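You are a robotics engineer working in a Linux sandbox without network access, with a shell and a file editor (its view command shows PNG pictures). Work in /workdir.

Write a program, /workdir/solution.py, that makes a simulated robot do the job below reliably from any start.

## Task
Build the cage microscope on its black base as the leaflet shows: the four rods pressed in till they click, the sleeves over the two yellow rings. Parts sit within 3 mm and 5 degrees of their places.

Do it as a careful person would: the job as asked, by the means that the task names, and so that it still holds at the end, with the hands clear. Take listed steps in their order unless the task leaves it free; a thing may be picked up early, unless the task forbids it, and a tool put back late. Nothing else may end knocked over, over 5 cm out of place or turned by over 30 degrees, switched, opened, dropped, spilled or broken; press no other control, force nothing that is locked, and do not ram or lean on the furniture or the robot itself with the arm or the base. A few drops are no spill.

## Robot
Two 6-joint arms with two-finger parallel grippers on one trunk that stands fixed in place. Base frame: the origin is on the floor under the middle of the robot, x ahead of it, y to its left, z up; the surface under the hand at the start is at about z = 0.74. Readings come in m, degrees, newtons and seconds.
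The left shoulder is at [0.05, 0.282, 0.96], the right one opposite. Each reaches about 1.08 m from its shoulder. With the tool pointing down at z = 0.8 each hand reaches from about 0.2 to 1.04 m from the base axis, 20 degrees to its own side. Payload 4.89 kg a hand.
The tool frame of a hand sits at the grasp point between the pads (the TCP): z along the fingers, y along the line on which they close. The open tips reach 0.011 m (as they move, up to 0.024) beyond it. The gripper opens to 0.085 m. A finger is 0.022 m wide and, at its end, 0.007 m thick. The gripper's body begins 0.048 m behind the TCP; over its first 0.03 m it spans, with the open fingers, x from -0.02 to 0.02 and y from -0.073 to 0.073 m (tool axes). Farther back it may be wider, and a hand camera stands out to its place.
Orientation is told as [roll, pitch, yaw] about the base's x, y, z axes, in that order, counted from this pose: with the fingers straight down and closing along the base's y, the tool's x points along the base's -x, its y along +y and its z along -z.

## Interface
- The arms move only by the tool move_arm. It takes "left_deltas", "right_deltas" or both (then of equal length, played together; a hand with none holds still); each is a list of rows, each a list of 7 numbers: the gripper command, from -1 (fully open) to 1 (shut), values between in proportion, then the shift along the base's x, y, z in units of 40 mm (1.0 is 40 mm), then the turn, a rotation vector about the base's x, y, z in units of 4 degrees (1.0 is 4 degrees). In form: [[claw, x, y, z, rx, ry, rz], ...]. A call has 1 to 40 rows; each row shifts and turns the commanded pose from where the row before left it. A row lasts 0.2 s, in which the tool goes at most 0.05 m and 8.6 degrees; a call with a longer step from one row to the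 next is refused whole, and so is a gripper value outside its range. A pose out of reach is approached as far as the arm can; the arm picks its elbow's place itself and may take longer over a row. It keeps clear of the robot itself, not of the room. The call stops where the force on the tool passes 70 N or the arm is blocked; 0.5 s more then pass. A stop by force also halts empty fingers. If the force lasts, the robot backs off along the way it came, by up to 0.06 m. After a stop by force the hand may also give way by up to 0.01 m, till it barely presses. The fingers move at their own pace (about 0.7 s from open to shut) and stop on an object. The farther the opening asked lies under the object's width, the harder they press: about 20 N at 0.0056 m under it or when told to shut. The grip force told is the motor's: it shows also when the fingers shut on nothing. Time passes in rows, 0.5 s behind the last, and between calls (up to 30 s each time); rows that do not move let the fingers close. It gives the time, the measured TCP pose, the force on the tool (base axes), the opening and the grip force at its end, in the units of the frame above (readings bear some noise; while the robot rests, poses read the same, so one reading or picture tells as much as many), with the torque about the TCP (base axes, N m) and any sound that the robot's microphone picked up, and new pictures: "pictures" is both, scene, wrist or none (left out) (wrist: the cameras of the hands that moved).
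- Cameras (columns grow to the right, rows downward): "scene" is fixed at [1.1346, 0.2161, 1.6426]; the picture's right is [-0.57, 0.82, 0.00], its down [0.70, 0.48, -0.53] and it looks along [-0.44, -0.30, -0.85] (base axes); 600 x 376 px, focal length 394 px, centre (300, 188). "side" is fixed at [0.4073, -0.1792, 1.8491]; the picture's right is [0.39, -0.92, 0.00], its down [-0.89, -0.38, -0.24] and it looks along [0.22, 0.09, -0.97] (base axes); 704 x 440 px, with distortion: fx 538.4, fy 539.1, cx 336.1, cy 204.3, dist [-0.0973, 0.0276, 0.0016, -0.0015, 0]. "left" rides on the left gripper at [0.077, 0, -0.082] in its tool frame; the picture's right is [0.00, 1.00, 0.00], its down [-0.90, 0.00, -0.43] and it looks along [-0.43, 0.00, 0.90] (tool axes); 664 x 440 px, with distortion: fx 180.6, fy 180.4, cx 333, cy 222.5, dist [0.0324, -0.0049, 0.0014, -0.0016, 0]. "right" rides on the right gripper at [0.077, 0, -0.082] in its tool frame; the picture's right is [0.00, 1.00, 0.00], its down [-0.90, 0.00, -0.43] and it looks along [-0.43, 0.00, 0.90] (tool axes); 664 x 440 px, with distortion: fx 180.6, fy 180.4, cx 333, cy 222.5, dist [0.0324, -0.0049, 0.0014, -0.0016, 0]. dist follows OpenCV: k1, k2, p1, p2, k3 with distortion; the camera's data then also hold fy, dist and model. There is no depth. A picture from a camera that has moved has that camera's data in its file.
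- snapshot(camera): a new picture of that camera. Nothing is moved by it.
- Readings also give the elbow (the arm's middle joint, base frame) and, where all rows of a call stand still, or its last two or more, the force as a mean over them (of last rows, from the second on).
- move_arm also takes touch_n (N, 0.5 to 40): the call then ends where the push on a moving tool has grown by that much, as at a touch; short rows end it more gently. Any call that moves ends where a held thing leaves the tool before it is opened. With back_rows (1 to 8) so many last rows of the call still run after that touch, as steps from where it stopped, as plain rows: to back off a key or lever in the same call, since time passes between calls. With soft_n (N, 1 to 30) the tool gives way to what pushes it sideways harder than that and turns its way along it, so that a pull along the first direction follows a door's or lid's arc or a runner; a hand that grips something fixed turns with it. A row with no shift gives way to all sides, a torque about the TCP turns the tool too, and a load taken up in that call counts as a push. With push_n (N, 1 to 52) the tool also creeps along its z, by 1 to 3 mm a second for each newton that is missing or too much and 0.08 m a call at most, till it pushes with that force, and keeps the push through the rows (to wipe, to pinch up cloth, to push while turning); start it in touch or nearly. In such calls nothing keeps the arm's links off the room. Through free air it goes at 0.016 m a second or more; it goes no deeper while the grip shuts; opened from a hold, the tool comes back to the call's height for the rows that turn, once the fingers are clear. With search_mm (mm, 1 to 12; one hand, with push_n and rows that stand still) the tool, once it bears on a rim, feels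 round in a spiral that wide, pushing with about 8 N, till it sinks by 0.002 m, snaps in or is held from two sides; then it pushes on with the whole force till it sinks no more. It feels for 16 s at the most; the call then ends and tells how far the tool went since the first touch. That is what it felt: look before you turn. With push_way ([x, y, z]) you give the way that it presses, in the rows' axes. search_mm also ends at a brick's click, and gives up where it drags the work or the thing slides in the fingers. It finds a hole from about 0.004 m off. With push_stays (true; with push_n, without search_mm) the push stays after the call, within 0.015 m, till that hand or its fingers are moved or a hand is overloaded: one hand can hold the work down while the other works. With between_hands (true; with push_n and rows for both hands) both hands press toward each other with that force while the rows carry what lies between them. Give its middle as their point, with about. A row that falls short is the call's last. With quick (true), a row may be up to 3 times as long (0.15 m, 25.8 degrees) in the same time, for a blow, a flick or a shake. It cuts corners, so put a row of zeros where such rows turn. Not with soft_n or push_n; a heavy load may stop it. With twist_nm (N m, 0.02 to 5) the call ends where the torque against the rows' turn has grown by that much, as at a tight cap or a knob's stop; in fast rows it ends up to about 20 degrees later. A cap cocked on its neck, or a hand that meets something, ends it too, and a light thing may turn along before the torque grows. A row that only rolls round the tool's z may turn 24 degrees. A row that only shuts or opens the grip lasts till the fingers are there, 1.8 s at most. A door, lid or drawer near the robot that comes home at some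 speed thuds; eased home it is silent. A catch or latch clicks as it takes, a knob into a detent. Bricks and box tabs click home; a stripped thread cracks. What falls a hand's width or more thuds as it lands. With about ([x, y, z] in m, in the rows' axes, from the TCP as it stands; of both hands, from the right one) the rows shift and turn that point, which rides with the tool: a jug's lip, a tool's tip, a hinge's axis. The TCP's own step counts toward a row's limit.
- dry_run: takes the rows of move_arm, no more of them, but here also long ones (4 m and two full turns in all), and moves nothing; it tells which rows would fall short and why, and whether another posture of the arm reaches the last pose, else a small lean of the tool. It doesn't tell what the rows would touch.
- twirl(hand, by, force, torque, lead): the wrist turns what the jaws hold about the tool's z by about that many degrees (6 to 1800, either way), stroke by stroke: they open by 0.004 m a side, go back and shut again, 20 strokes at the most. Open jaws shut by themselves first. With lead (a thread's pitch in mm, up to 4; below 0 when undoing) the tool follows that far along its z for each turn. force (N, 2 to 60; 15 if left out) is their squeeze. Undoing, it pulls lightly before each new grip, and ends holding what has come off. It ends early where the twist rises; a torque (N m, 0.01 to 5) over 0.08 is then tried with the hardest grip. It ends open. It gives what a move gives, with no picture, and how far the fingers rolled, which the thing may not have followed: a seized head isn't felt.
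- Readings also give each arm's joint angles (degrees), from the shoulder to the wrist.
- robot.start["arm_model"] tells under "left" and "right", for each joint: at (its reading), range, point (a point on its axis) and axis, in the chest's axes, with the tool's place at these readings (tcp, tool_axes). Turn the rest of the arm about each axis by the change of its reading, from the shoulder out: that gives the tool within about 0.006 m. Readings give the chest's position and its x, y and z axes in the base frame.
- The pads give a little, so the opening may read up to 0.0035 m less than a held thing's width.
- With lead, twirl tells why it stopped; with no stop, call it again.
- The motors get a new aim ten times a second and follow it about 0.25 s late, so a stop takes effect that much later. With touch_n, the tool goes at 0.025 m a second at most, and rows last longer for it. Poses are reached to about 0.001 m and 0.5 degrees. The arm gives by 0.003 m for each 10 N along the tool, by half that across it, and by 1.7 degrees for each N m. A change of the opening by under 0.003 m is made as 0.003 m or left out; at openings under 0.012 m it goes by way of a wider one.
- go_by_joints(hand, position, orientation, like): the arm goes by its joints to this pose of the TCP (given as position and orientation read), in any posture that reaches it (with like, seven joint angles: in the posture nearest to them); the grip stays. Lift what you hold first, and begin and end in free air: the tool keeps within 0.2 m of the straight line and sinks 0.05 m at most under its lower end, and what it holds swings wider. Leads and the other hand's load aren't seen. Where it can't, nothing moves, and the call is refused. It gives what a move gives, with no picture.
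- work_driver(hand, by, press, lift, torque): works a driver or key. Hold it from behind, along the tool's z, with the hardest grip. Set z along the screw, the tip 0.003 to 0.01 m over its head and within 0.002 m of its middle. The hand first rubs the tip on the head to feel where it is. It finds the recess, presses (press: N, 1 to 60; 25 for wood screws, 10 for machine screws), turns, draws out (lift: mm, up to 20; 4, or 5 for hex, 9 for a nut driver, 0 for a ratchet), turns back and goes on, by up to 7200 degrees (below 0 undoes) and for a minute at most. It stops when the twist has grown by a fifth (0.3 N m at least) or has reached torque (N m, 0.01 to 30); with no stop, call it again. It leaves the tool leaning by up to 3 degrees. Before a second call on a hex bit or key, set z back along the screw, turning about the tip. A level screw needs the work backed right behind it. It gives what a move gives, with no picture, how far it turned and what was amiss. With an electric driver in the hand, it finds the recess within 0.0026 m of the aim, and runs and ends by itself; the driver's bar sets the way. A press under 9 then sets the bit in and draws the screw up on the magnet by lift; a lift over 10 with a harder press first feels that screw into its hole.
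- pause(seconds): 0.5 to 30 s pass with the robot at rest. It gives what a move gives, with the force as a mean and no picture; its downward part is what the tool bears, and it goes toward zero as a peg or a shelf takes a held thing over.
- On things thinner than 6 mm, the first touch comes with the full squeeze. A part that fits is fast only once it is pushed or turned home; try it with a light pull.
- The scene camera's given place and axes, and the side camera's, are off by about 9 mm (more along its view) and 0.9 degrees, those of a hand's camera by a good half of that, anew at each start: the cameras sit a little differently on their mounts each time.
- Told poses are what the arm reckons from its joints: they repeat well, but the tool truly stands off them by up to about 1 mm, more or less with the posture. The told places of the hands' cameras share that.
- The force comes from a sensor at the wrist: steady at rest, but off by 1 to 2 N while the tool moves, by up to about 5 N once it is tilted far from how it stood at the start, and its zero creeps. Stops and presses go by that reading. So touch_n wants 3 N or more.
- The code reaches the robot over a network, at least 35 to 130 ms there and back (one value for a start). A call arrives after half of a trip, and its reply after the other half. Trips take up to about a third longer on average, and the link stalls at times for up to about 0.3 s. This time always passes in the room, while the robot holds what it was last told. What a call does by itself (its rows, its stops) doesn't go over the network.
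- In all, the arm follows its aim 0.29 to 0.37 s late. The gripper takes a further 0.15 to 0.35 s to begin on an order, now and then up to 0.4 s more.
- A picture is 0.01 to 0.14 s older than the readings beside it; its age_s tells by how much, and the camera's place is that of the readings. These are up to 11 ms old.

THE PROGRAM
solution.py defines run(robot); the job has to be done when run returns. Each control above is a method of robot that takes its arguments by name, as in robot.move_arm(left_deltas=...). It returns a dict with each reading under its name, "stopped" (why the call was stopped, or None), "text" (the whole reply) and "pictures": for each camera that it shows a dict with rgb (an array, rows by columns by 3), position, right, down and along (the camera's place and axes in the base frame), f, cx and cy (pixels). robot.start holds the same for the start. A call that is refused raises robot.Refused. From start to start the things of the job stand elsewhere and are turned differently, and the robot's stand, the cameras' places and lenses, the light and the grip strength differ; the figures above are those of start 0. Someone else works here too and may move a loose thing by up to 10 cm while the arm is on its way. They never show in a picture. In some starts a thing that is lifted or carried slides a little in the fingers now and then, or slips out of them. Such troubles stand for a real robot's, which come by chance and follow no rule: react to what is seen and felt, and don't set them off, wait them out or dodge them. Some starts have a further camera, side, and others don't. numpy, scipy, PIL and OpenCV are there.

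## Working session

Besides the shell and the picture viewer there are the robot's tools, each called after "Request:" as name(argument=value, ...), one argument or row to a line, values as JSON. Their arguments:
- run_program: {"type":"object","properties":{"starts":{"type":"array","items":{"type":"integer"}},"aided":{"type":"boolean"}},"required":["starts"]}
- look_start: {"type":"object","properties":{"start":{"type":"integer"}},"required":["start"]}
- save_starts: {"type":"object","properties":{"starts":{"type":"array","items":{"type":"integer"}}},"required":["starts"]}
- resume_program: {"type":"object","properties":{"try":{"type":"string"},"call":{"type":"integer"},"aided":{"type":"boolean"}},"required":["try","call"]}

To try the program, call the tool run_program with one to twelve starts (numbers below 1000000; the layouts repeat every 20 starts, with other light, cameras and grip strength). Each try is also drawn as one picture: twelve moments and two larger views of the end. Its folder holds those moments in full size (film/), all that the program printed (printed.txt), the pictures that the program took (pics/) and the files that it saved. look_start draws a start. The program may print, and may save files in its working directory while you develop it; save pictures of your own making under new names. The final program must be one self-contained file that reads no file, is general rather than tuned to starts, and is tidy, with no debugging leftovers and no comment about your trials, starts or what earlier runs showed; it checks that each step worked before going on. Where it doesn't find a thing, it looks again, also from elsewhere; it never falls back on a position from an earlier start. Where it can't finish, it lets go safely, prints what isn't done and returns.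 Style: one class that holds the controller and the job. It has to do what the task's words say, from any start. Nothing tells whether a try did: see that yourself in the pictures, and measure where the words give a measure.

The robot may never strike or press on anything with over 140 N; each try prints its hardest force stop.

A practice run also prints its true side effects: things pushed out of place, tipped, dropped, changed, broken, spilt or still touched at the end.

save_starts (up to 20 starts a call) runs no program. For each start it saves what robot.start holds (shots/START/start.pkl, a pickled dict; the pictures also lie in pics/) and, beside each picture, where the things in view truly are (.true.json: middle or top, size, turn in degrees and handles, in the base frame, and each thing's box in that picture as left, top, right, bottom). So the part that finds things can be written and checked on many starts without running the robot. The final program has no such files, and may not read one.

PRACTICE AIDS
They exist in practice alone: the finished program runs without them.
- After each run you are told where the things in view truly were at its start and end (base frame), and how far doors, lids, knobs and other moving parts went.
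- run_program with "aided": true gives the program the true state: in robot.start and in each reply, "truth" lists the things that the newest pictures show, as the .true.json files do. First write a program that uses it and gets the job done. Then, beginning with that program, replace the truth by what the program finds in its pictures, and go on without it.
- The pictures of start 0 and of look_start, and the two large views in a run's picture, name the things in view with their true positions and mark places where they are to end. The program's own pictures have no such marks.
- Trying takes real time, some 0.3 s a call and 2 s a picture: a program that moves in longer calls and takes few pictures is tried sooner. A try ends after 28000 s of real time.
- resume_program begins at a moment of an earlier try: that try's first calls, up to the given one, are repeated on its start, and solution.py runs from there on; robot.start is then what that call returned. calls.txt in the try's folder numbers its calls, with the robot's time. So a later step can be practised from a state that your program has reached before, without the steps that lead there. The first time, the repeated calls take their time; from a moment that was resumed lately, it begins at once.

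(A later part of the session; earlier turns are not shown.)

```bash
        """Makes this the working hand, with the other one out of its way."""
        for other, place in PARKED.items():
            if other != hand and np.abs(self.aim[other] - place).max() > 5:
                self.hand = other
                self.travel(np.array(place, float))
        self.hand = hand

    def use_for(self, point):
        """Makes a hand that has this point well within its reach the working hand, and opens it wide."""
        self.use(min(PARKED, key=lambda hand: max(self.beyond_reach(hand, pose_at(point, 900)), -70) + (hand != self.hand)))
        self.grip(85)

    def look_from(self, xy, z, yaw=0):
        """A view with the camera at this place, or as near as the arm gets."""
        self.travel(np.r_[np.r_[xy, z] - tool_axes(yaw) @ [77, 0, -82], yaw, 0, 0])
        return self.look()

    # ------------------------------------------------------------ finding things

    def locate_base(self):
        self.use('right')
        for xy in ((600, -70), (520, -70), (600, -220), (600, 80)):
            self.move(self.here(1000), pose_at(xy, 1000, pitch=-15))
            base, match = find_base(self.look())
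            if match > 0.6:
                self.base = {hand: base for hand in PARKED}
                self.things = [resting('base', base, TABLE, base[3])]
                self.things[0].loose = False
                return
        raise RuntimeError('the base is nowhere to be seen')

    def survey(self, hand, spots=((-130, 120), (-130, 360), (0, 360), (0, 120))):
        """Views from above of this hand's half of the bay."""
        self.use(hand)
        self.grip(85)
        side = 1 if hand == 'left' else -1
        return [self.look_from(self.base[hand][:2] + [x, side * y], 1012) for x, y in spots]

    def calibrate_hand(self, hand):
        """Learns from the rings how the camera sits and where this arm has the base. Returns its survey."""
        views = self.survey(hand)
        close, middle = [], self.base[hand][:2]
        self.move(self.within_reach(pose_at(middle, self.here()[2])))
        for turn in (0, 20, -20):
            for back, z, yaw in ((0, 820, -90), (0, 820, 0), (0, 820, 90), (77, 850, 90), (77, 850, 0), (77, 850, -90)):
                self.travel(pose_at(middle + back * spin(yaw + turn)[:2, 0], z, yaw + turn))
                close.append(self.look())
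            mount, base, misfit = calibrate(close + views, self.base[hand])
            if misfit < 0.4:
                self.mount[hand], self.base[hand] = mount, base
                self.move(self.within_reach(self.here(930)))
                return [mounted(view, mount) for view in views]
        raise RuntimeError(f'the {hand} camera does not make out the yellow rings')

    def loose(self, name):
        return [item for item in self.things if item.name == name and item.loose]

    def lacking(self, name):
        wanted = 1 if name in ('rack', 'stand') else sum(step.name == name for step in self.todo)
        return max(wanted - len(self.loose(name)), 0)

    def discard(self, item):
        self.things = [other for other in self.things if other is not item]

    def supports(self, plates=True):
        return [item for item in self.things if item.name in ('base', 'rack', 'stand') or plates and 'plate' in item.name]

    def uncluttered(self, views, sought=None):
        """The views less the known things, but for the one sought and those that others can lie on."""
        spared = [sought, *self.supports()]
        clutter = bodies_of([item for item in self.things if not any(item is other for other in spared)])
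        return [masked(view, clutter) for view in views]

    def ground(self):
        grid = level_grid(*(BAY + self.base['right'][:2]), 2.5, TABLE)
        grid[..., 2] = height_map(self.supports(), self.base['right'], 0)(grid)
        return grid

    def has_room(self, item, height_at):
        """Whether a thing's core would be clear of the leaflet and of what the height map holds."""
        core = placed(0.6 * item.kind.corners, item.pose)
        return item.pose[0] < self.base['right'][0] + BAY[1, 0] - 16 and (height_at(core) < core[:, 2]).all()

    def find_standing(self, views, names, least):
        """Takes up the lacking things of these kinds that plainly stand on the table."""
        views, ground = self.uncluttered(views), self.ground()
        found = [item for name in names if self.lacking(name) for item in sightings(views, name, ground, fallen=False)]
        for item in sorted(found, key=lambda item: -item.score):
            if item.score > least and self.lacking(item.name) and self.heights(2)(item.pose) <= TABLE:
                self.things.append(item)

    def find_standing_rods(self, views, least):
        holes = [(spot_on(rack.pose, place), RACK_FLOOR) for rack in self.loose('rack') for place in RACK_HOLES]
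        holes += [(spot_on(self.base['right'], step.place), step.seat) for step in self.todo[:1] if step.name == 'rod']
        for rod in (resting('rod', *hole) for hole in holes):
            near = nearest_views(views, rod.pose)
            if self.lacking('rod') and len(near) > 1 and all(apart(rod.pose, other.pose) > 10 for other in self.loose('rod')):
                if fit(near, rod, ridge_score, (3, 3, 0), rounds=2).score > least:
                    self.things.append(rod)

    def find_fallen(self, views, name):
        """Looks closely at the likeliest places for a lacking thing that may rest anywhere and anyhow."""
        views, ground = self.uncluttered(views), self.ground()
        solid = height_map(self.supports(plates=False), self.base['right'], 0)
        hunches = fallen_rods(views, ground) if name == 'rod' else sightings(views, name, ground, fallen=True)
        hunches = sorted((item for item in hunches if item.score > 0.25 and self.has_room(item, solid)), key=lambda item: -item.score)
        for _ in range(3):
            seen = self.loose(name) + [item for item in self.decoys if item.name == name]
            hunches = [item for item in hunches if all(apart(item.pose, other.pose) > 20 for other in seen)]
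            if hunches and self.lacking(name):
                self.inspect(hunches[0], solid)

    def inspect(self, hunch, solid):
        """Looks at a hunch from three sides, and takes it up as a thing or as a decoy."""
        self.things.append(hunch)
        try:
            self.use_for(hunch.pose)
            views = []
            for yaw in (-80, 0, 80):
                self.travel(pose_at(hunch.pose, hunch.pose[2] + 60, yaw))
                views.append(self.look())
        finally:
            self.discard(hunch)
        floors = np.unique(height_map(self.supports(), self.base['right'], 0)(hunch.pose[:2] + circle(12)).round())
        found = [item for item in identify(self.uncluttered(views), hunch, floors)
                 if item.score > 0.25 and item.evidence > 5 and self.has_room(item, solid)]
        (self.things if found else self.decoys).append(found[0] if found else hunch)

    def take_stock(self, views):
        """Strikes the things that the views show to be gone from their places, and seeks all that are lacking."""
        for item in [item for item in self.things if item.loose and not (item.name == 'rod' and stands(item))]:
            near = nearest_views(self.uncluttered(views, item), item.pose)
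            if len(near) > 1 and slide(near, item, presence(item), 3, 2).score < 0.5 * item.score:
                self.discard(item)
        if self.lacking('rack'):
            self.things = [item for item in self.things if not (item.name == 'rod' and item.loose and stands(item))]
        self.find_standing(views, ('rack', 'stand'), 0.5)
        self.find_standing_rods(views, 0.4)
        for name in PARTS:
            if self.lacking(name):
                self.find_fallen(views, name)

    def search(self, name, point=None):
        """Looks round a point, then all over the bay and again from elsewhere, till no such thing is lacking."""
        if point is not None:
            self.use_for(point)
            self.take_stock([self.look_from(point[:2] + offset, 985) for offset in ((-70, -70), (-70, 70), (30, 0))])
        for spots in (((-130, 120), (-130, 360), (0, 360), (0, 120)), ((-190, 30), (-190, 240), (-60, 450), (50, 240), (50, 30))):
            if self.lacking(name):
                self.take_stock(self.survey('left', spots) + self.survey('right', spots))

    def find(self, name):
        """A loose thing of this kind: one that has fallen first, else the nearest to the base."""
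        if not self.loose(name):
            self.decoys = []
            self.search(name)
        if not self.loose(name):
            raise RuntimeError(f'no {name} is to be seen')
        goal = self.shoulder['right'] if name == 'rod' else self.base['right']
        return min(self.loose(name), key=lambda item: (stands(item), apart(item.pose, goal)))

    # ------------------------------------------------------------ taking things

    def held_axis(self):
        """The way that the held thing's top points, in the tool frame."""
        return tool_axes(0).T @ spin(0, 0, self.held.lean)[:, 2]

    def load(self):
        """Points of the held thing, in the tool frame."""
        sought = self.held.item.kind
        points = np.vstack([sought.corners + [0, 0, sought.height / 2], lattice([0], [0], np.arange(0, sought.height, 8))[0, 0]])
        return self.held.foot + points @ spin(0, 0, self.held.lean).T @ tool_axes(0)

    def foot(self):
        position, axes = self.tool()
        return position + axes @ self.held.foot

    def pose_with_foot_at(self, xy, z, yaw, tilt=0):
        angles = yaw, 0, (tilt - self.held.lean + 180) % 360 - 180
        axes = self.tool()[1] if np.abs(self.here()[3:] - angles).max() < 0.01 else tool_axes(*angles)
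        return np.r_[np.r_[xy[:2], z] - axes @ self.held.foot, angles]

    def entry(self, hand, step):
        """The upright tool's pose with a step's part just over the place where it enters."""
        sought = KINDS[step.name]
        yaw = self.base[hand][3] + 45 * np.sign(step.place[0] * step.place[1])
        z = step.rim + 35 + sought.height - sought.bite + tip_reach(sought.width)
        return pose_at(spot_on(self.base[hand], step.place), z, yaw)

    def plan_grasp(self, item, step):
        """The hand, the thing's bearing, the pitch and the station that leave most room and call for the fewest regrasps."""
        points = hand_points(round(item.kind.width + 11))
        maps = [(self.heights(2, item), 30), (self.heights(8, item), 3)]
        stations = (0, 20, 40) if item.name == 'rod' else (0,)
        plans = []
        for bearing in bearings(item):
            yaw, roll, tilt = bearing.pose[3:]
            for pitch, station in product((0, -20, 20, *PITCHES), stations):
                pose = grasp(bearing, pitch, station)
                regrasps = (tilt != 0 or pitch != 0) + round(abs(best_rest(item, tilt - pitch)[0]) / 90)
                cost = sum(weight * np.clip(self.depth(points, pose, height_at), 0, 30) for height_at, weight in maps)
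                cost += 100 * max(4 - purchase(bearing, pose), 0) + 130 * regrasps
                cost += abs(yaw) / 10 + 2 * abs(roll) + abs(pitch) / 2 + station / 4
                for hand, side in (('left', 1), ('right', -1)):
                    beyond = max(self.beyond_reach(hand, pose + 35 * UP), 0)
                    across = max((self.base[hand][1] - pose[1]) * side, 0)
                    handed_on = not regrasps and self.beyond_reach(hand, self.entry(hand, step)) > 0
                    failures = sum(hand == other and np.abs(pose - former).max() < 12 for other, former in self.tried)
                    total = cost + 300 * beyond + across / 10 + 100 * handed_on + 200 * failures + 5 * (hand != self.hand)
                    plans.append((total, hand, bearing, pitch, station))
        return min(plans, key=lambda plan: plan[0])[1:]

    def close_on(self, item, pitch):
        """Shuts the fingers on a thing and notes how it sits in them."""
        position, axes = self.tool()
        self.grip(0)
        if abs(self.opening() - item.kind.width) > 1.2:
            raise RuntimeError(f'the fingers missed the {item.name}')
        foot = item.pose[:3] - axis_of(item) * item.kind.height / 2
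        self.held = Record(item=item, foot=(foot - position) @ axes * [1, 0, 1], lean=item.pose[5] - pitch)

    def holds(self):
        return self.held and abs(self.opening() - self.held.item.kind.width) < 2

    def check_hold(self):
        if not self.holds():
            raise RuntimeError(f'the {self.held.item.name} has left the fingers')

    def pick(self, item, step):
        """Takes a thing from where it rests, going by a close view of it."""
        hand, bearing, pitch, station = self.plan_grasp(item, step)
        self.use(hand)
        self.grip(item.kind.width + 11)
        pose = grasp(bearing, pitch, station)
        self.tried.append((hand, pose))
        self.travel(pose + 35 * UP)
        self.discard(item)
        views = [self.look()]
        seen = slide(views, bearing, presence(item), 7, 3)
        if seen.score < 0.4 * item.score or np.linalg.norm(np.cross((seen.pose - item.pose)[:3], axis_of(item))) > 5:
            self.tried.pop()
            raise RuntimeError(f'the {item.name} is not where it was')
        bearing.pose = refine(views, seen).pose
        pose = grasp(bearing, pitch, station)
        away = np.r_[spin(*pose[3:5])[:, 2], 0, 0, 0]
        self.move(pose + 25 * away, step=15)
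        if self.move(pose, step=5, touch=5):
            if self.here()[2] > pose[2] + 2:
                raise RuntimeError(f'something is in the way to the {item.name}')
            self.rise(0.7)
        self.close_on(bearing, pitch)
        self.tried.pop()
        self.move(self.here() + 20 * away, step=10)
        self.check_hold()

    def grip_rod(self, rod, yaw):
        """Comes down over a standing rod, the tool leaning as the rod does, and shuts the fingers on it."""
        pose = grasp(thing('rod', np.r_[rod.pose[:3], yaw, rod.pose[4:]]), rod.pose[5])
        self.move(pose_at(pose, self.here()[2], *pose[3:]))
        if self.move(pose, step=5, touch=5):
            raise RuntimeError('something is in the way to the rod')
        self.close_on(rod, rod.pose[5])

    def draw_rod(self, rod, hand):
        """Draws a rod from the rack."""
        self.use(hand)
        self.grip(24)
        views = []
        for yaw in (70, 0):
            self.travel(pose_at(rod.pose, ROD_TOP + 36, yaw))
            views.append(self.look())
        rack = self.find('rack')
        seen = slide(views, rack, colour_score, 5, 2)
        if seen.score < 0.4 * rack.score:
            raise RuntimeError('the rack is not where it was')
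        rack.pose = refine(views, seen).pose
        hole = min((spot_on(rack.pose, place) for place in RACK_HOLES), key=lambda xy: apart(xy, rod.pose))
        top = fit(views, resting('rod', hole, RACK_FLOOR), edge_score, (6, 6, 0), rounds=4, steps=15, above=ROD_TOP - 8)
        lean = (top.pose[0] - hole[0]) / (ROD_TOP - RACK_TOP + 10)
        self.discard(rod)
        self.grip_rod(thing('rod', pose_at(hole + [47 * lean, 0], rod.pose[2], pitch=np.degrees(lean))), 0)
        self.rise(45, step=10)
        self.check_hold()

    # ------------------------------------------------------------ setting things down

    def release(self, item, loose=True):
        """Lets go of the held thing, which then rests as given."""
        item.score, item.loose = min(self.held.item.score, 0.7), loose
        self.held = None
        self.things.append(item)
        self.grip(item.kind.width + (8 if item.name == 'rod' else 5))

    def lower_to(self, z, press=5):
        """Lowers the held thing till its foot is at this height or meets something. True at a touch."""
        if self.foot()[2] - z > 14 and self.rise(z + 10 - self.foot()[2], step=3, touch=press + 3):
            return True
        return self.rise(z - self.foot()[2], step=1, touch=press)

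    def free_spots(self):
        """Spots on the table that both hands reach, the roomiest and nearest first."""
        grid = level_grid(*(self.base['right'][:2] + [(-170, -260), (100, 260)]), 10, TABLE)
        room = cv2.distanceTransform((self.heights(4)(grid) <= TABLE).astype(np.uint8), cv2.DIST_L2, 5) * 10
        worth = np.minimum(room, 75) - apart(grid, self.here()) / 30
        return [spot for spot in grid.reshape(-1, 3)[np.argsort(-worth.ravel())][:400]
                if all(self.beyond_reach(hand, pose_at(spot, 900)) < -20 for hand in PARKED)]

    def roomiest(self, spots, poses_for):
        """The spot and yaw at which the hand is clear in all poses that poses_for(spot, yaw) gives, and the load in the first."""
        points, height_at = hand_points(round(self.held.item.kind.width + 11)), self.heights(6)
        best = np.inf, None, None
        for spot, yaw in product(spots, (0, 30, -30, 60, -60, 90, -90, 120, -120)):
            poses = poses_for(spot, yaw)
            cost = max(self.depth(self.load(), poses[0], height_at) - 3, *(self.depth(points, pose, height_at) - 3 for pose in poses),
                       *(self.beyond_reach(self.hand, pose + 35 * UP) + 15 for pose in poses))
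            best = min(best, (cost, spot, yaw), key=lambda choice: choice[0])
            if cost <= 0:
                break
        return best

    def set_down(self):
        """Sets the held thing on a free spot, as near upright as the wrist allows and ready to be taken again."""
        item, lean = self.held.item, self.held.lean
        tilt, pitch = best_rest(item, lean)
        if item.name == 'rod' and not tilt:
            return self.return_rod()
        sunk = self.depth(self.load(), pose_at(MIDDLE, TABLE, pitch=pitch), lambda points: TABLE)
        middle = self.held.foot + self.held_axis() * item.kind.height / 2

        def poses_for(spot, yaw):
            first = pose_at(spot[:2] - (tool_axes(yaw, 0, pitch) @ middle)[:2], TABLE + sunk, yaw, 0, pitch)
            return first, grasp(resting(item.name, spot, TABLE, yaw, tilt), np.clip(tilt, *PITCHES))

        _, spot, yaw = self.roomiest(self.free_spots()[::3], poses_for)
        pose = poses_for(spot, yaw)[0]
        self.travel(pose + 20 * UP)
        self.check_hold()
        if not self.move(pose + 8 * UP, step=4, touch=5):
            self.move(pose - 4 * UP, step=1, touch=3)
        self.release(resting(item.name, spot, TABLE, yaw, tilt))
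        self.rise(LOOSE_TOP + 10 - TABLE, step=12)

    # ------------------------------------------------------------ fitting things together

    def feel(self, xy, rim, doubt=0.9):
        """Gets the held thing's foot into its fit at xy: comes down on the rim, then hops to the likeliest spot left."""
        yaw = self.here()[3]
        for above in (12, 8):
            self.move(self.pose_with_foot_at(xy, rim + above, yaw), step=12)
        if not self.rise(-12, step=1, touch=4):
            return
        self.settle_on(rim)
        top = self.foot()[2]
        offsets = level_grid((-6, -6), (6.01, 6.01), 0.1, 0)
        odds = (1 + (((offsets @ spin(yaw))[..., :2] / (doubt, 0.5)) ** 2).sum(-1) / 3) ** -2.5
        for hop in range(int(24 * doubt)):
            odds *= 1 - 0.9 * np.exp(-(apart(offsets, self.foot()[:2] - xy) / 0.55) ** 4)
            best = offsets.reshape(-1, 3)[cv2.GaussianBlur(odds, (0, 0), 3.5).argmax(), :2]
            over = self.pose_with_foot_at(xy + best, top + 1.5, yaw)
            detour = over + [2 * (-1) ** hop, 2 * (-1) ** (hop // 2), 0, 0, 0, 0]
            self.move(*[self.here(over[2])] * 2, detour, over, over, *(over - down * UP for down in (1, 2, 3, 4)), rest=2)
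            self.check_hold()
            if self.foot()[2] < top - 0.7:
                self.rise(-3, step=1, rest=2)
                if self.foot()[2] < top - 3:
                    return
        raise RuntimeError(f'the {self.held.item.name} does not go in')

    def settle_on(self, z, slack=2):
        """The held thing's foot touches at this height. True if that shows it to have slid in the fingers."""
        slid = self.foot()[2] - z
        if abs(slid) > slack:
            self.held.foot -= slid * self.held_axis()
        return abs(slid) > 2

    def sight_rod(self):
        """Looks at the held rod over the bare table, and corrects where its foot is and how it leans."""
        self.travel(self.pose_with_foot_at(self.free_spots()[0], TABLE + 45, self.here()[3]))
        self.check_hold()
        ahead, axes = -spin(self.here()[3])[:, 0], self.tool()[1]
        offset = foot_offset(self.look(), self.foot(), ahead)
        self.held.lean += np.degrees(offset / np.linalg.norm(self.held.foot - [0, 0, 12]))
        self.held.foot += offset * ahead @ axes

    def enter_rod(self, hole, middle, face, yaw):
        """Puts the held rod into a hole. A touch on the face beside the hole tells how far it stands out of the fingers."""
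        beside = hole + 14 * unit(hole - middle[:2])
        self.travel(self.pose_with_foot_at(beside, face + 45, yaw))
        self.check_hold()
        self.move(self.pose_with_foot_at(beside, face + 45, yaw))
        if not self.rise(-55, step=2.5, touch=4):
            raise RuntimeError('the rod does not reach down to its hole')
        askew = self.settle_on(face, slack=0) or self.held.lean != 0
        self.rise(12)
        if askew:
            self.sight_rod()
            self.travel(self.pose_with_foot_at(hole, face + 45, yaw))
        self.feel(hole, face, 1.6 if askew else 0.9)

    def rod_yaw(self, hole, floor):
        """How cramped the hand is, and its yaw, with the held rod down in a hole."""
        cramped, _, yaw = self.roomiest([hole], lambda xy, yaw: [self.pose_with_foot_at(xy, z, yaw) for z in (ROD_TOP + 5, floor)])
        return cramped, yaw

    def leave_rod(self, hole, floor, loose=True):
        self.release(resting('rod', hole, floor), loose)
        self.move(self.here(ROD_TOP + 40), step=15)

    def return_rod(self):
        """Puts the held rod into the rack's empty hole that is nearest to the right arm."""
        rack = self.find('rack')
        holes = [spot_on(rack.pose, place) for place in RACK_HOLES]
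        hole = min((xy for xy in holes if all(apart(xy, rod.pose) > 10 for rod in self.loose('rod'))),
                   key=lambda xy: apart(xy, self.shoulder['right']))
        self.enter_rod(hole, rack.pose, RACK_TOP, self.rod_yaw(hole, RACK_FLOOR)[1] if self.held.lean else 0)
        self.lower_to(RACK_FLOOR - 2)
        self.leave_rod(hole, RACK_FLOOR)

    def press_rod(self, step):
        """Presses the held rod, which stands in its hole, till it clicks."""
        self.clicked = False
        self.lower_to(step.seat - 2, press=6)
        for _ in range(25):
            if self.clicked or self.force()[2] > 55:
                break
            self.rise(-3, step=1, rest=2)
        self.rise(max(self.force()[2], 0) / 2, rest=2)
        if not self.clicked and not self.rise(6, step=1, touch=4):
            raise RuntimeError('the rod has not clicked in')
        self.leave_rod(spot_on(self.base[self.hand], step.place), step.seat, loose=False)

    def fit_rod(self, step):
        """Brings a rod to its hole from the rack, or from where it fell, and presses it home."""
        hand = 'left' if self.beyond_reach('left', self.entry('left', step)) < -10 else 'right'
        for _ in range(6):
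            placed_already = [rod for rod in self.loose('rod') if stands(rod) and apart(rod.pose, self.entry(hand, step)) < 5]
            if placed_already:
                self.use(hand)
                self.grip(24)
                self.travel(pose_at(self.entry(hand, step), ROD_TOP + 36, self.entry(hand, step)[3]))
                self.discard(placed_already[0])
                self.grip_rod(resting('rod', self.entry(hand, step), step.seat), self.here()[3])
                return self.press_rod(step)
            rod = self.find('rod')
            if not stands(rod):
                self.pick(rod, step)
            else:
                self.draw_rod(rod, hand if self.beyond_reach(hand, pose_at(rod.pose, ROD_TOP + 36)) < 0 else 'left')
            entry = self.entry(self.hand, step)
            cramped, yaw = self.rod_yaw(entry[:2], step.seat) if self.held.lean else (self.hand != hand, entry[3])
            if best_rest(rod, self.held.lean)[0] or cramped > 0:
                self.set_down()
                continue
            self.enter_rod(entry[:2], self.base[self.hand], DECK, yaw)
            if not self.held.lean:
                return self.press_rod(step)
            self.lower_to(step.seat - 2, press=4)
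            self.leave_rod(entry[:2], step.seat)
        raise RuntimeError('no hand gets a rod to its hole')

    def fetch(self, step):
        """Gets the step's part upright into an upright hand that reaches its place."""
        for _ in range(6):
            self.pick(self.find(step.name), step)
            if stands(self.held.item) and not self.held.lean and self.beyond_reach(self.hand, self.entry(self.hand, step)) <= 0:
                return
            self.set_down()
        raise RuntimeError(f'no hand gets the {step.name} to its place')

    def fit_part(self, step):
        """Brings a part to its place and lowers it to its seat, or as far as the rods let the hand down."""
        self.fetch(step)
        entry = self.entry(self.hand, step)
        xy, yaw = entry[:2], entry[3]
        self.travel(self.pose_with_foot_at(xy, step.rim + 20, yaw))
        self.check_hold()
        lowest = step.seat - 2
        if any(item.name == 'rod' and not item.loose for item in self.things):
            lowest = max(lowest, ROD_TOP - PALM + 1.5 - self.held.foot[2])
        if lowest < step.rim - 4:
            self.feel(xy, step.rim)
        else:
            for above in (8, 4):
                self.move(self.pose_with_foot_at(xy, lowest + above, yaw), step=10)
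        self.lower_to(lowest)
        self.check_hold()
        if self.foot()[2] > max(lowest, step.seat) + 4:
            raise RuntimeError(f'the {step.name} sticks above its seat')
        self.release(resting(step.name, xy, step.seat, self.base[self.hand][3]), loose=False)
        self.rise(45, step=15)
        self.check_seated(step)

    def check_seated(self, step):
        self.look()

    # ------------------------------------------------------------ the job

    def recover(self, step):
        """Frees the hand after a setback, and looks for what has been lost or moved."""
        where = self.tool()[0]
        if self.holds():
            self.rise(25, step=8)
            self.set_down()
        else:
            self.held = None
            self.grip(KINDS[step.name].width + 11)
            self.rise(35, step=12)
            self.search(step.name, where)

    def build(self):
        self.locate_base()
        views = self.calibrate_hand('right') + self.calibrate_hand('left')
        self.find_standing(views, ('rack', 'stand'), 0.5)
        self.find_standing_rods(views, 0.15)
        self.find_standing(views, [name for name in PARTS if name != 'rod'], 0.7)
        self.take_stock(views)
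        while self.todo:
            step = self.todo[0]
            for attempt in range(8):
                try:
                    if attempt:
                        self.recover(step)
                    (self.fit_rod if step.name == 'rod' else self.fit_part)(step)
                    break
                except RuntimeError as setback:
                    print(f'Setback: {setback}.')
            else:
                raise RuntimeError(f'the {step.name} could not be fitted')
            self.todo.pop(0)

    def run(self):
        try:
            self.build()
            print('The microscope is built.')
        except (RuntimeError, self.robot.Refused) as trouble:
            print(f'Stopped: {trouble}. Not done:', ', '.join(step.name for step in self.todo))
        self.use(None)


def run(robot):
    MicroscopeBuilder(robot).run()
E
cat > dev/tail.py <<'E'


# DEBUG
import pickle, time, traceback
np.set_printoptions(precision=1, suppress=True, linewidth=200)
cv2.setNumThreads(1)
DBG = open('dbg.txt', 'w')
_print = print
CUR = []
def print(*a, **k):
    if CUR and str(a[0]).startswith('Setback'): a = (f'[{CUR[0].n} s{20 - len(CUR[0].todo)}]', *a)
    if 'file' not in k: _print(*a, file=DBG, flush=True); a = [str(x)[:110] for x in a]
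    _print(*a, **k)
class Debug(MicroscopeBuilder):
    def __init__(self, robot):
        self.log = []; self.n = 0; self.tag = []; self.truth = None; CUR.append(self)
        super().__init__(robot)
    def say(self, *a):
        print(f"[{self.n} t{self.state['time_s']:.0f} {(self.hand or '-')[0]}]", *a, flush=True, file=DBG)
    def play(self, rows, **o):
        self.n += 1
        try: return super().play(rows, **o)
        except RuntimeError: self.say('at', self.here(), self.tag, self.force(), round(self.opening(), 1)); raise
        finally:
            h = [l for l in self.state['text'].splitlines() if l.startswith('heard')]
            if h: self.say(*h)
    def look(self):
        self.n += 1
        r = self.robot.snapshot(camera=self.hand); pic = r['pictures'][self.hand]
        self.truth = r.get('truth')
        self.log.append(dict(n=self.n, pic={k: (cv2.imencode('.png', v)[1] if k == 'rgb' else v) for k, v in pic.items()}, hand=self.hand, mount=self.mount[self.hand], tool=self.tool(), gap=self.opening(), base=self.base[self.hand], truth=self.truth, tag=list(self.tag), step=20 - len(self.todo),
                             held=self.held and (self.held.item.name, self.held.foot.copy(), self.held.lean), things=self.listing(),
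                             memo=dict(aim=dict(self.aim), trim=dict(self.trim), gap=dict(self.gap), mount=dict(self.mount), base=dict(self.base))))
        return make_view(pic, self.mount[self.hand], self.tool(), self.opening(), self.base[self.hand])
    def listing(self): return [(t.name, t.pose.copy(), None, t.loose, t.score) for t in self.things]
    def brief(self, t): return f'{t.name} {t.pose} s{t.score:.2f} e{getattr(t, "evidence", 0):.0f}'
def wrap(name, after=None):
    f = getattr(MicroscopeBuilder, name)
    def g(self, *a, **k):
        tag = self.tag; tag.append(name)
        try:
            n = self.n; r = f(self, *a, **k)
            if after: after(self, n, r, *a)
            return r
        finally: tag.pop()
    setattr(Debug, name, g)
wrap('calibrate_hand', lambda s, n, r, h: s.say('cal', s.mount[h], s.base[h][:4]))
wrap('take_stock', lambda s, n, r, *a: s.say('stock', {k: s.lacking(k) for k in KINDS if k != 'base' and s.lacking(k)}))
wrap('inspect', lambda s, n, r, h, *a: s.say('inspect', s.brief(h), '->', 'decoy' if any(h is d for d in s.decoys) else s.brief(s.things[-1])))
wrap('pick', lambda s, n, r, *a: s.say('picked', s.held.item.name, s.held.item.pose, s.here()[3:], s.held.foot, round(s.opening(), 1)))
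wrap('draw_rod', lambda s, n, r, *a: s.say('drew rod', s.held.item.pose, s.held.foot))
wrap('sight_rod', lambda s, n, r, *a: s.say('sighted', s.held.foot, round(s.held.lean, 1)))
wrap('feel', lambda s, n, r, xy, *a: s.say('  in after', s.n - n - 3, s.foot()[:2] - xy, s.held.foot))
wrap('lower_to', lambda s, n, r, z: s.say('  down', r, round(s.foot()[2] - z, 1), s.force()))
for name in ('check_seated', 'search', 'survey', 'travel', 'enter_rod'): wrap(name)
for name in ('set_down', 'return_rod', 'recover'): wrap(name, lambda s, n, r, *a, name=name: s.say('did', name, s.here(), s.brief(s.things[-1])))
def run(robot):
    x = Debug(robot); t = time.process_time()
    try: x.run()
    except Exception: traceback.print_exc(file=__import__('sys').stdout)
    print('cpu', round(time.process_time() - t))
    pickle.dump(x.log, open('log.pkl', 'wb'))
E
./build.sh && cat > t9.py <<'E'
import pickle,glob,numpy as np,cv2,sys,time
sys.path.insert(0,'/workdir/dev')
np.set_printoptions(precision=1,suppress=True,linewidth=200)
from main import *
from lg import NAME
cv2.setNumThreads(1)
def starts(): return sorted(int(f.split('start')[1].split('/')[0]) for f in glob.glob('/workdir/runs/01[78]_start*/data.pkl'))
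def data(s): return pickle.load(open(glob.glob(f'/workdir/runs/01[78]_start{s}/data.pkl')[0],'rb'))
def views(S,tags=None):
    cals=pickle.load(open('/workdir/cals.pkl','rb')); out=[]
    for s in data(S)['shots']:
        if tags and s['tag'] not in tags: continue
        m,B=cals[S,s['hand']]; v=make_view(s['pic'],m,s['tool'],s['gap'],B)
        v.truth=s['truth']; v.base=pose_at(B,DECK,B[3]); out.append(v)
    return out
def fake(S):
  st=pickle.load(open(f'shots/{S%20}/start.pkl','rb')); return MicroscopeBuilder(Record(start=st))
def one(S):
  V=views(S,('survey',)); B=V[0].base; x=fake(S); x.base={h:B for h in PARKED}; x.things=[resting('base',B,TABLE,B[3])]; x.things[0].loose=False
  ins=[]
  x.inspect=lambda h,solid:(ins.append((h.name,h.pose.round().tolist(),round(float(h.score),2))),x.things.append(h))
  t=time.time()
  x.find_standing(V, ('rack', 'stand'), 0.5); x.find_standing_rods(V, 0.15); x.find_standing(V, [name for name in PARTS if name != 'rod'], 0.7); x.take_stock(V); t=time.time()-t
  T={(NAME[t['name']],tuple(t['centre'])):t for v in V for t in v.truth}; bad=[]
  for (n,c),tt in T.items():
    if not any(i.name==n and apart(i.pose,np.array(c)*1e3)<4 and (not stands(i))==(tt['tilt']>30) for i in x.things): bad.append((n,c))
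  low=min((round(float(i.score),2),i.name) for i in x.things)
  t2=time.time(); plans=[]
  for step in STEPS:
    if step.name=='rod':
      r=x.find('rod'); x.discard(r); x.things.append(resting('rod',spot_on(B,step.place),step.seat)); x.things[-1].loose=False; continue
    if not x.loose(step.name): continue
    i=x.find(step.name); h,b,p,st=x.plan_grasp(i,step); g=grasp(b,p,st); d=x.depth(hand_points(round(i.kind.width+11)),g,x.heights(2,i))
    plans.append(h[0]+('!%d'%d if d>0 else '')+('p%d'%p if p else '')+('>' if x.beyond_reach(h,x.entry(h,step))>0 else ''))
    x.discard(i); x.things.append(resting(step.name,spot_on(B,step.place),step.seat)); x.things[-1].loose=False
  return S,round(t),'bad',bad,'ins',ins,low,' '.join(plans),round(time.time()-t2)
if __name__=='__main__':
  from multiprocessing import Pool
  for r in Pool(2).map(one,starts()): print(*r)
E
export OMP_NUM_THREADS=1 OPENBLAS_NUM_THREADS=1; time python3 t9.py
```

```text
20 43 bad [('lamp', (0.804, -0.368, 0.753)), ('objective', (0.564, -0.095, 0.756))] ins [('lamp', [803.0, -368.0, 753.0, 0.0, 0.0, 180.0], 0.47), ('objective', [564.0, -95.0, 756.0, 0.0, 0.0, 180.0], 0.56), ('long sleeve', [679.0, 232.0, 758.0, 0.0, 0.0, 0.0], 0.68), ('draw tube', [715.0, -478.0, 755.0, 264.0, 0.0, 90.0], 0.91), ('eyepiece', [658.0, -194.0, 760.0, 0.0, 0.0, 0.0], 0.69)] (0.47, 'lamp') rp-35 l r r l r r l l rp-35 r l l rp-35 r r 1
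21 24 bad [] ins [('lamp', [576.0, -410.0, 753.0, 0.0, 0.0, 0.0], 0.39), ('objective', [675.0, -53.0, 756.0, 0.0, 0.0, 0.0], 0.65), ('eyepiece', [491.0, -138.0, 760.0, 0.0, 0.0, 0.0], 0.66), ('cover', [661.0, -541.0, 746.0, 0.0, 0.0, 0.0], 0.65)] (0.39, 'lamp') r r r l l r l l l l l l l r r r 1
22 19 bad [] ins [('lamp', [714.0, -186.0, 753.0, 0.0, 0.0, 0.0], 0.44), ('objective', [523.0, -304.0, 756.0, 0.0, 0.0, 0.0], 0.57)] (0.44, 'lamp') r r l l r r l l l r l l l r r l 1
23 22 bad [] ins [('lamp', [659.0, -320.0, 753.0, 0.0, 0.0, 0.0], 0.39), ('objective', [480.0, -42.0, 756.0, 0.0, 0.0, 0.0], 0.52), ('long sleeve', [527.0, -104.0, 758.0, 0.0, 0.0, 0.0], 0.64)] (0.39, 'lamp') r r l r l r l l l l r l l r r r 1
24 19 bad [('lamp', (0.572, 0.055, 0.753)), ('objective', (0.798, -0.043, 0.756))] ins [('lamp', [572.0, 55.0, 753.0, 0.0, 0.0, 180.0], 0.49), ('objective', [798.0, -43.0, 756.0, 0.0, 0.0, 180.0], 0.4)] (0.4, 'objective') lp-35 r l l l l l r r rp20 r l l r r r 1
25 20 bad [] ins [('lamp', [697.0, -240.0, 753.0, 0.0, 0.0, 0.0], 0.52), ('objective', [443.0, -234.0, 756.0, 0.0, 0.0, 0.0], 0.58)] (0.52, 'lamp') r r l r l l l l l r l l l r r r 1
26 22 bad [('lamp', (0.856, -0.083, 0.753))] ins [('lamp', [857.0, -82.0, 753.0, 0.0, 0.0, 180.0], 0.52), ('objective', [853.0, -511.0, 756.0, 0.0, 0.0, 0.0], 0.61), ('long sleeve', [676.0, -145.0, 758.0, 0.0, 0.0, 0.0], 0.6)] (0.52, 'lamp') lp-35> r r r r r r l> l> r r lp-20> r r r r 1
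27 31 bad [('lamp', (0.648, -0.325, 0.753)), ('short sleeve', (0.831, 0.172, 0.752))] ins [('lamp', [648.0, -325.0, 753.0, 0.0, 0.0, 180.0], 0.55), ('short sleeve', [764.0, -171.0, 767.0, 190.0, 0.0, 90.0], 0.69), ('objective', [590.0, -287.0, 756.0, 0.0, 0.0, 0.0], 0.61), ('long sleeve', [707.0, 175.0, 758.0, 0.0, 0.0, 0.0], 0.59), ('cover', [785.0, -379.0, 746.0, 0.0, 0.0, 0.0], 0.62)] (0.55, 'lamp') rp-35 r r!113p-35 r r r r l> l> r r r r r r r 1
28 30 bad [('lamp', (0.752, -0.258, 0.753))] ins [('lamp', [752.0, -258.0, 753.0, 0.0, 0.0, 180.0], 0.44), ('objective', [602.0, -158.0, 756.0, 0.0, 0.0, 0.0], 0.53), ('long sleeve', [653.0, -62.0, 758.0, 0.0, 0.0, 0.0], 0.61), ('eyepiece', [538.0, -162.0, 760.0, 0.0, 0.0, 0.0], 0.69)] (0.44, 'lamp') rp-35 r r r l r l l l r rp-20 l l l r l 2
29 27 bad [] ins [('objective', [633.0, 212.0, 756.0, 0.0, 0.0, 0.0], 0.46), ('eyepiece', [508.0, 45.0, 760.0, 0.0, 0.0, 0.0], 0.66)] (0.46, 'objective') r r r r l r l l l l l l l r l r 2
30 20 bad [] ins [('lamp', [506.0, -123.0, 753.0, 0.0, 0.0, 0.0], 0.48), ('objective', [735.0, -56.0, 756.0, 0.0, 0.0, 0.0], 0.61), ('long sleeve', [518.0, 123.0, 758.0, 0.0, 0.0, 0.0], 0.61)] (0.48, 'lamp') r r r r l r l l l l l l r r r r 1
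31 18 bad [('cover', (0.49, 0.0, 0.746))] ins [('lamp', [527.0, -250.0, 753.0, 0.0, 0.0, 0.0], 0.36), ('objective', [581.0, -329.0, 756.0, 0.0, 0.0, 0.0], 0.59), ('cover', [490.0, -0.0, 745.0, 0.0, 0.0, 180.0], 0.63)] (0.36, 'lamp') r l r l l r l l l r l l l r r rp-35 1
32 37 bad [('objective', (0.602, -0.149, 0.756))] ins [('lamp', [539.0, -219.0, 753.0, 0.0, 0.0, 0.0], 0.44), ('green plate', [574.0, 319.0, 745.0, 75.0, 0.0, 0.0], 0.66), ('objective', [601.0, -149.0, 756.0, 0.0, 0.0, 180.0], 0.37), ('draw tube', [595.0, -85.0, 767.0, 0.0, 0.0, 0.0], 0.68)] (0.37, 'objective') r r l l l r l l l rp-35 r l l r r r 1
34 54 bad [('short sleeve', (0.701, 0.323, 0.752)), ('objective', (0.692, -0.329, 0.756))] ins [('lamp', [766.0, -319.0, 753.0, 0.0, 0.0, 0.0], 0.44), ('short sleeve', [664.0, -19.0, 767.0, 183.0, 0.0, 90.0], 0.69), ('objective', [692.0, -329.0, 756.0, 0.0, 0.0, 180.0], 0.56), ('long sleeve', [515.0, 226.0, 758.0, 0.0, 0.0, 0.0], 0.58), ('draw tube', [728.0, 53.0, 755.0, 17.0, 0.0, 90.0], 0.76), ('eyepiece', [564.0, -98.0, 760.0, 0.0, 0.0, 0.0], 0.69)] (0.44, 'lamp') r r r!108p-35 l l r r l l rp-35 l l l l r l 1
real	4m0.558s
user	6m44.650s
sys	0m0.487s
```

```bash
cd /workdir && grep -n "^KINDS" -A 28 old1/vis.py; grep -n "^def contour" -A 48 old1/vis.py; grep -n "^def sightings" -A 32 old1/vis.py; grep -n "^COLOURS" -A 16 old1/vis.py
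```

```text
183:KINDS = {
184-    'base': kind(110, 20, 0, [prism(rectangle(110, 110), 0, 20), prism(rectangle(24, 152), 0, 6)]),
185-    'rack': kind(30, 36, 0, [prism(rectangle(175, 30), 0, 35.7, 'wood')], period=180),
186-    'stand': kind(40, 18, 0, [prism(rectangle(158, 40), 0, 18, 'wood')], period=180),
187-    'rod': kind(6, 134, 65, [prism(6, 120, 133.2), mark(4.4, 134)]),
188-    'lamp': kind(24, 26, 9, [prism(24, 0, 26, 'brass'), mark(17.4, 26, 'white'), mark(5.2, 26)], droop=0),
189-    'diffuser': kind(30.5, 11, 9, [prism(30.5, 0, 10.2, None, 'white')]),
190-    'short sleeve': sleeve(25, 'black', 'slate'),
191-    'long sleeve': sleeve(35, 'brass', 'brass'),
192-    'green plate': plate('green'),
193-    'red plate': plate('red'),
194-    'blue plate': plate('blue'),
195-    'cell': kind(26.7, 15, 4.5, [prism(26.7, 6, 15, 'purple'), mark(16.2, 15, 'white')]),
196-    'objective': kind(26.3, 33, 11, [prism(26.3, 20, 33, 'steel', 'grey'), prism(20, 0, 20, 'steel'),
197-                                     mark(17.6, 33, 'slate'), mark(10, 33)], droop=10),
198-    'draw tube': kind(29.7, 54, 22, [prism(29.7, 14, 53.3, 'black', 'slate'), prism(20, 0, 14, 'black'),
199-                                     mark(23.2, 53.3)], droop=0),
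200-    'eyepiece': kind(28.3, 40, 19, [prism(28.3, 18, 40, 'grey'), prism(23, 0, 18, 'steel'),
201-                                    mark(21.8, 40, 'slate'), mark(14.8, 40)], droop=0),
202-    'cover': kind(35.3, 12, 10, [prism(35.3, 0, 11.1, 'orange')]),
203-}
204-
205-
206-def thing(name, pose, rest='upright', loose=True, score=1.0):
207-    return Record(name=name, kind=KINDS[name], pose=np.array(pose, float), rest=rest, loose=loose, score=score)
208-
209-
210-def points_of(item, points, pose=None):
211-    """Points of a thing's own frame in the room."""
343:def contour(view, item, pose):
344-    """The edges of a thing as the view has them: middles, outward normals, colours within and weights."""
345-    shape, (axes, origin) = item.kind.shape, item.kind.rests[item.rest]
346-    eye = axes.T @ (spin(pose[3]).T @ (view.origin - pose[:3]) - origin)
347-    edges = [(k, *edge) for k, piece in enumerate(shape) for edge in prism_edges(piece, eye)]
348-    owner, start, stop, colour, outlines, crisp = (np.array(column) for column in zip(*edges))
349-    cores = np.array([corners_of(piece).mean(0) for piece in shape])
350-    first, last, core = (project(view, points_of(item, points, pose)) for points in (start, stop, cores[owner]))
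351-    middle, length = (first + last) / 2, apart(first, last) + 1e-6
352-    normal = (last - first) @ [[0, -1], [1, 0]] / length[:, None]
353-    normal *= np.sign((normal * (middle - core)).sum(1))[:, None]
354-    length *= sample(view.clear, [middle])[0] > 0.99
355-    solids = [k for k, piece in enumerate(shape) if piece.solid]
356-    for k in solids:
357-        rim = (owner == k) & outlines
358-        covered = ((middle[:, None] - middle[rim]) * normal[rim]).sum(-1).max(1, initial=-1) < 0
359-        length[covered & (owner != k) & np.isin(owner, solids)] = 0
360-    low, high = np.moveaxis([COLOURS.get(name, NO_COLOUR) for name in colour], 1, 0)
361-    return Record(view=view, points=(start + stop) / 2 @ axes.T + origin, normal=normal, low=low, high=high,
362-                  coloured=length * outlines * (low != NO_COLOUR[0]).all(1), crisp=length * crisp)
363-
364-
365-def colour_score(contours, poses):
366-    """The share of the contours that has the right colour inside and another one outside."""
367-    total = 0
368-    for c in contours:
369-        pixels = project(c.view, placed(c.points, poses))
370-        inner, outer = (likeness(sample(c.view.tint, pixels + d * c.normal), c.low, c.high) for d in (-1.5, 2.5))
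371-        total = total + (inner - outer) @ c.coloured
372-    return total / (sum(c.coloured.sum() for c in contours) + 10)
373-
374-
375-def edge_score(contours, poses):
376-    """The mean step of colour across the contours."""
377-    total = 0
378-    for c in contours:
379-        pixels = project(c.view, placed(c.points, poses))
380-        step = sample(c.view.soft, pixels + 0.6 * c.normal) - sample(c.view.soft, pixels - 0.6 * c.normal)
381-        total = total + np.linalg.norm(step, axis=-1) ** 0.7 @ c.crisp
382-    return total / (sum(c.crisp.sum() for c in contours) + 10)
383-
384-
385-def fit(views, item, score, span, rounds, steps=7):
386-    """The thing moved, by span at most, to where it scores best in the views."""
387-    contours = [contour(view, item, item.pose) for view in views]
388-    pose, value = climb(lambda poses: score(contours, poses), item.pose, span, rounds, steps)
389-    return thing(item.name, pose, item.rest, item.loose, value)
390-
391-
429:def sightings(views, name, rests, low, high, is_free):
430-    """Every place on the table between the corners low and high where the views may show such a thing."""
431-    sought, spots = KINDS[name], []
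432-    tops = {piece.face for piece in sought.shape} - {'steel'}
433-    bodies = {colour for piece in sought.shape if piece.solid for colour in (piece.side, piece.face)}
434-    for height, colours in ((sought.height, tops), (min(sought.width, sought.height) / 2, bodies)):
435-        grid = level_grid(low, high, 2.5, TABLE + height)
436-        blur = max(sought.width, np.ptp(sought.shape[0].outline[:, 0]) / 2) / 8
437-        for spot in colour_spots(views, grid, is_free(grid), colours - {None}, blur)[:12]:
438-            if all(apart(spot, other) > 7 for other in spots):
439-                spots.append(spot)
440-    return [fit_roughly(near, thing(name, np.r_[spot[:2], TABLE, 0], rest), 30 if sought.period == 180 else 12)
441-            for spot in spots if (near := nearest_views(views, spot, 4)) for rest in rests if rest in sought.rests]
37:COLOURS = {
38-    'black': ((-5, -0.10, -0.10), (-0.85, 0.06, 0.25)),
39-    'slate': ((-5, -0.20, 0.05), (-0.50, 0.02, 0.60)),
40-    'grey': ((-0.55, -0.08, 0.09), (0.60, 0.00, 0.21)),
41-    'white': ((0.18, -0.09, 0.09), (1.00, 0.00, 0.22)),
42-    'steel': ((-0.80, -0.06, -0.20), (-0.30, 0.05, 0.20)),
43-    'brass': ((-0.90, 0.10, -0.70), (0.30, 0.30, -0.33)),
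44-    'wood': ((-0.80, 0.10, -0.42), (0.05, 0.24, -0.15)),
45-    'orange': ((-0.90, 0.34, -0.85), (0.10, 0.66, -0.42)),
46-    'red': ((-1.20, 0.45, -0.55), (0.00, 1.40, -0.10)),
47-    'green': ((-1.30, -0.75, -0.30), (-0.10, -0.28, 0.10)),
48-    'blue': ((-1.20, -0.40, 0.50), (0.05, -0.14, 1.10)),
49-    'purple': ((-1.00, 0.07, 0.25), (0.00, 0.30, 0.70)),
50-}
51-COLOUR_SLACK = np.array([0.25, 0.06, 0.07])
52-NO_COLOUR = np.full((2, 3), 9)
53-
```

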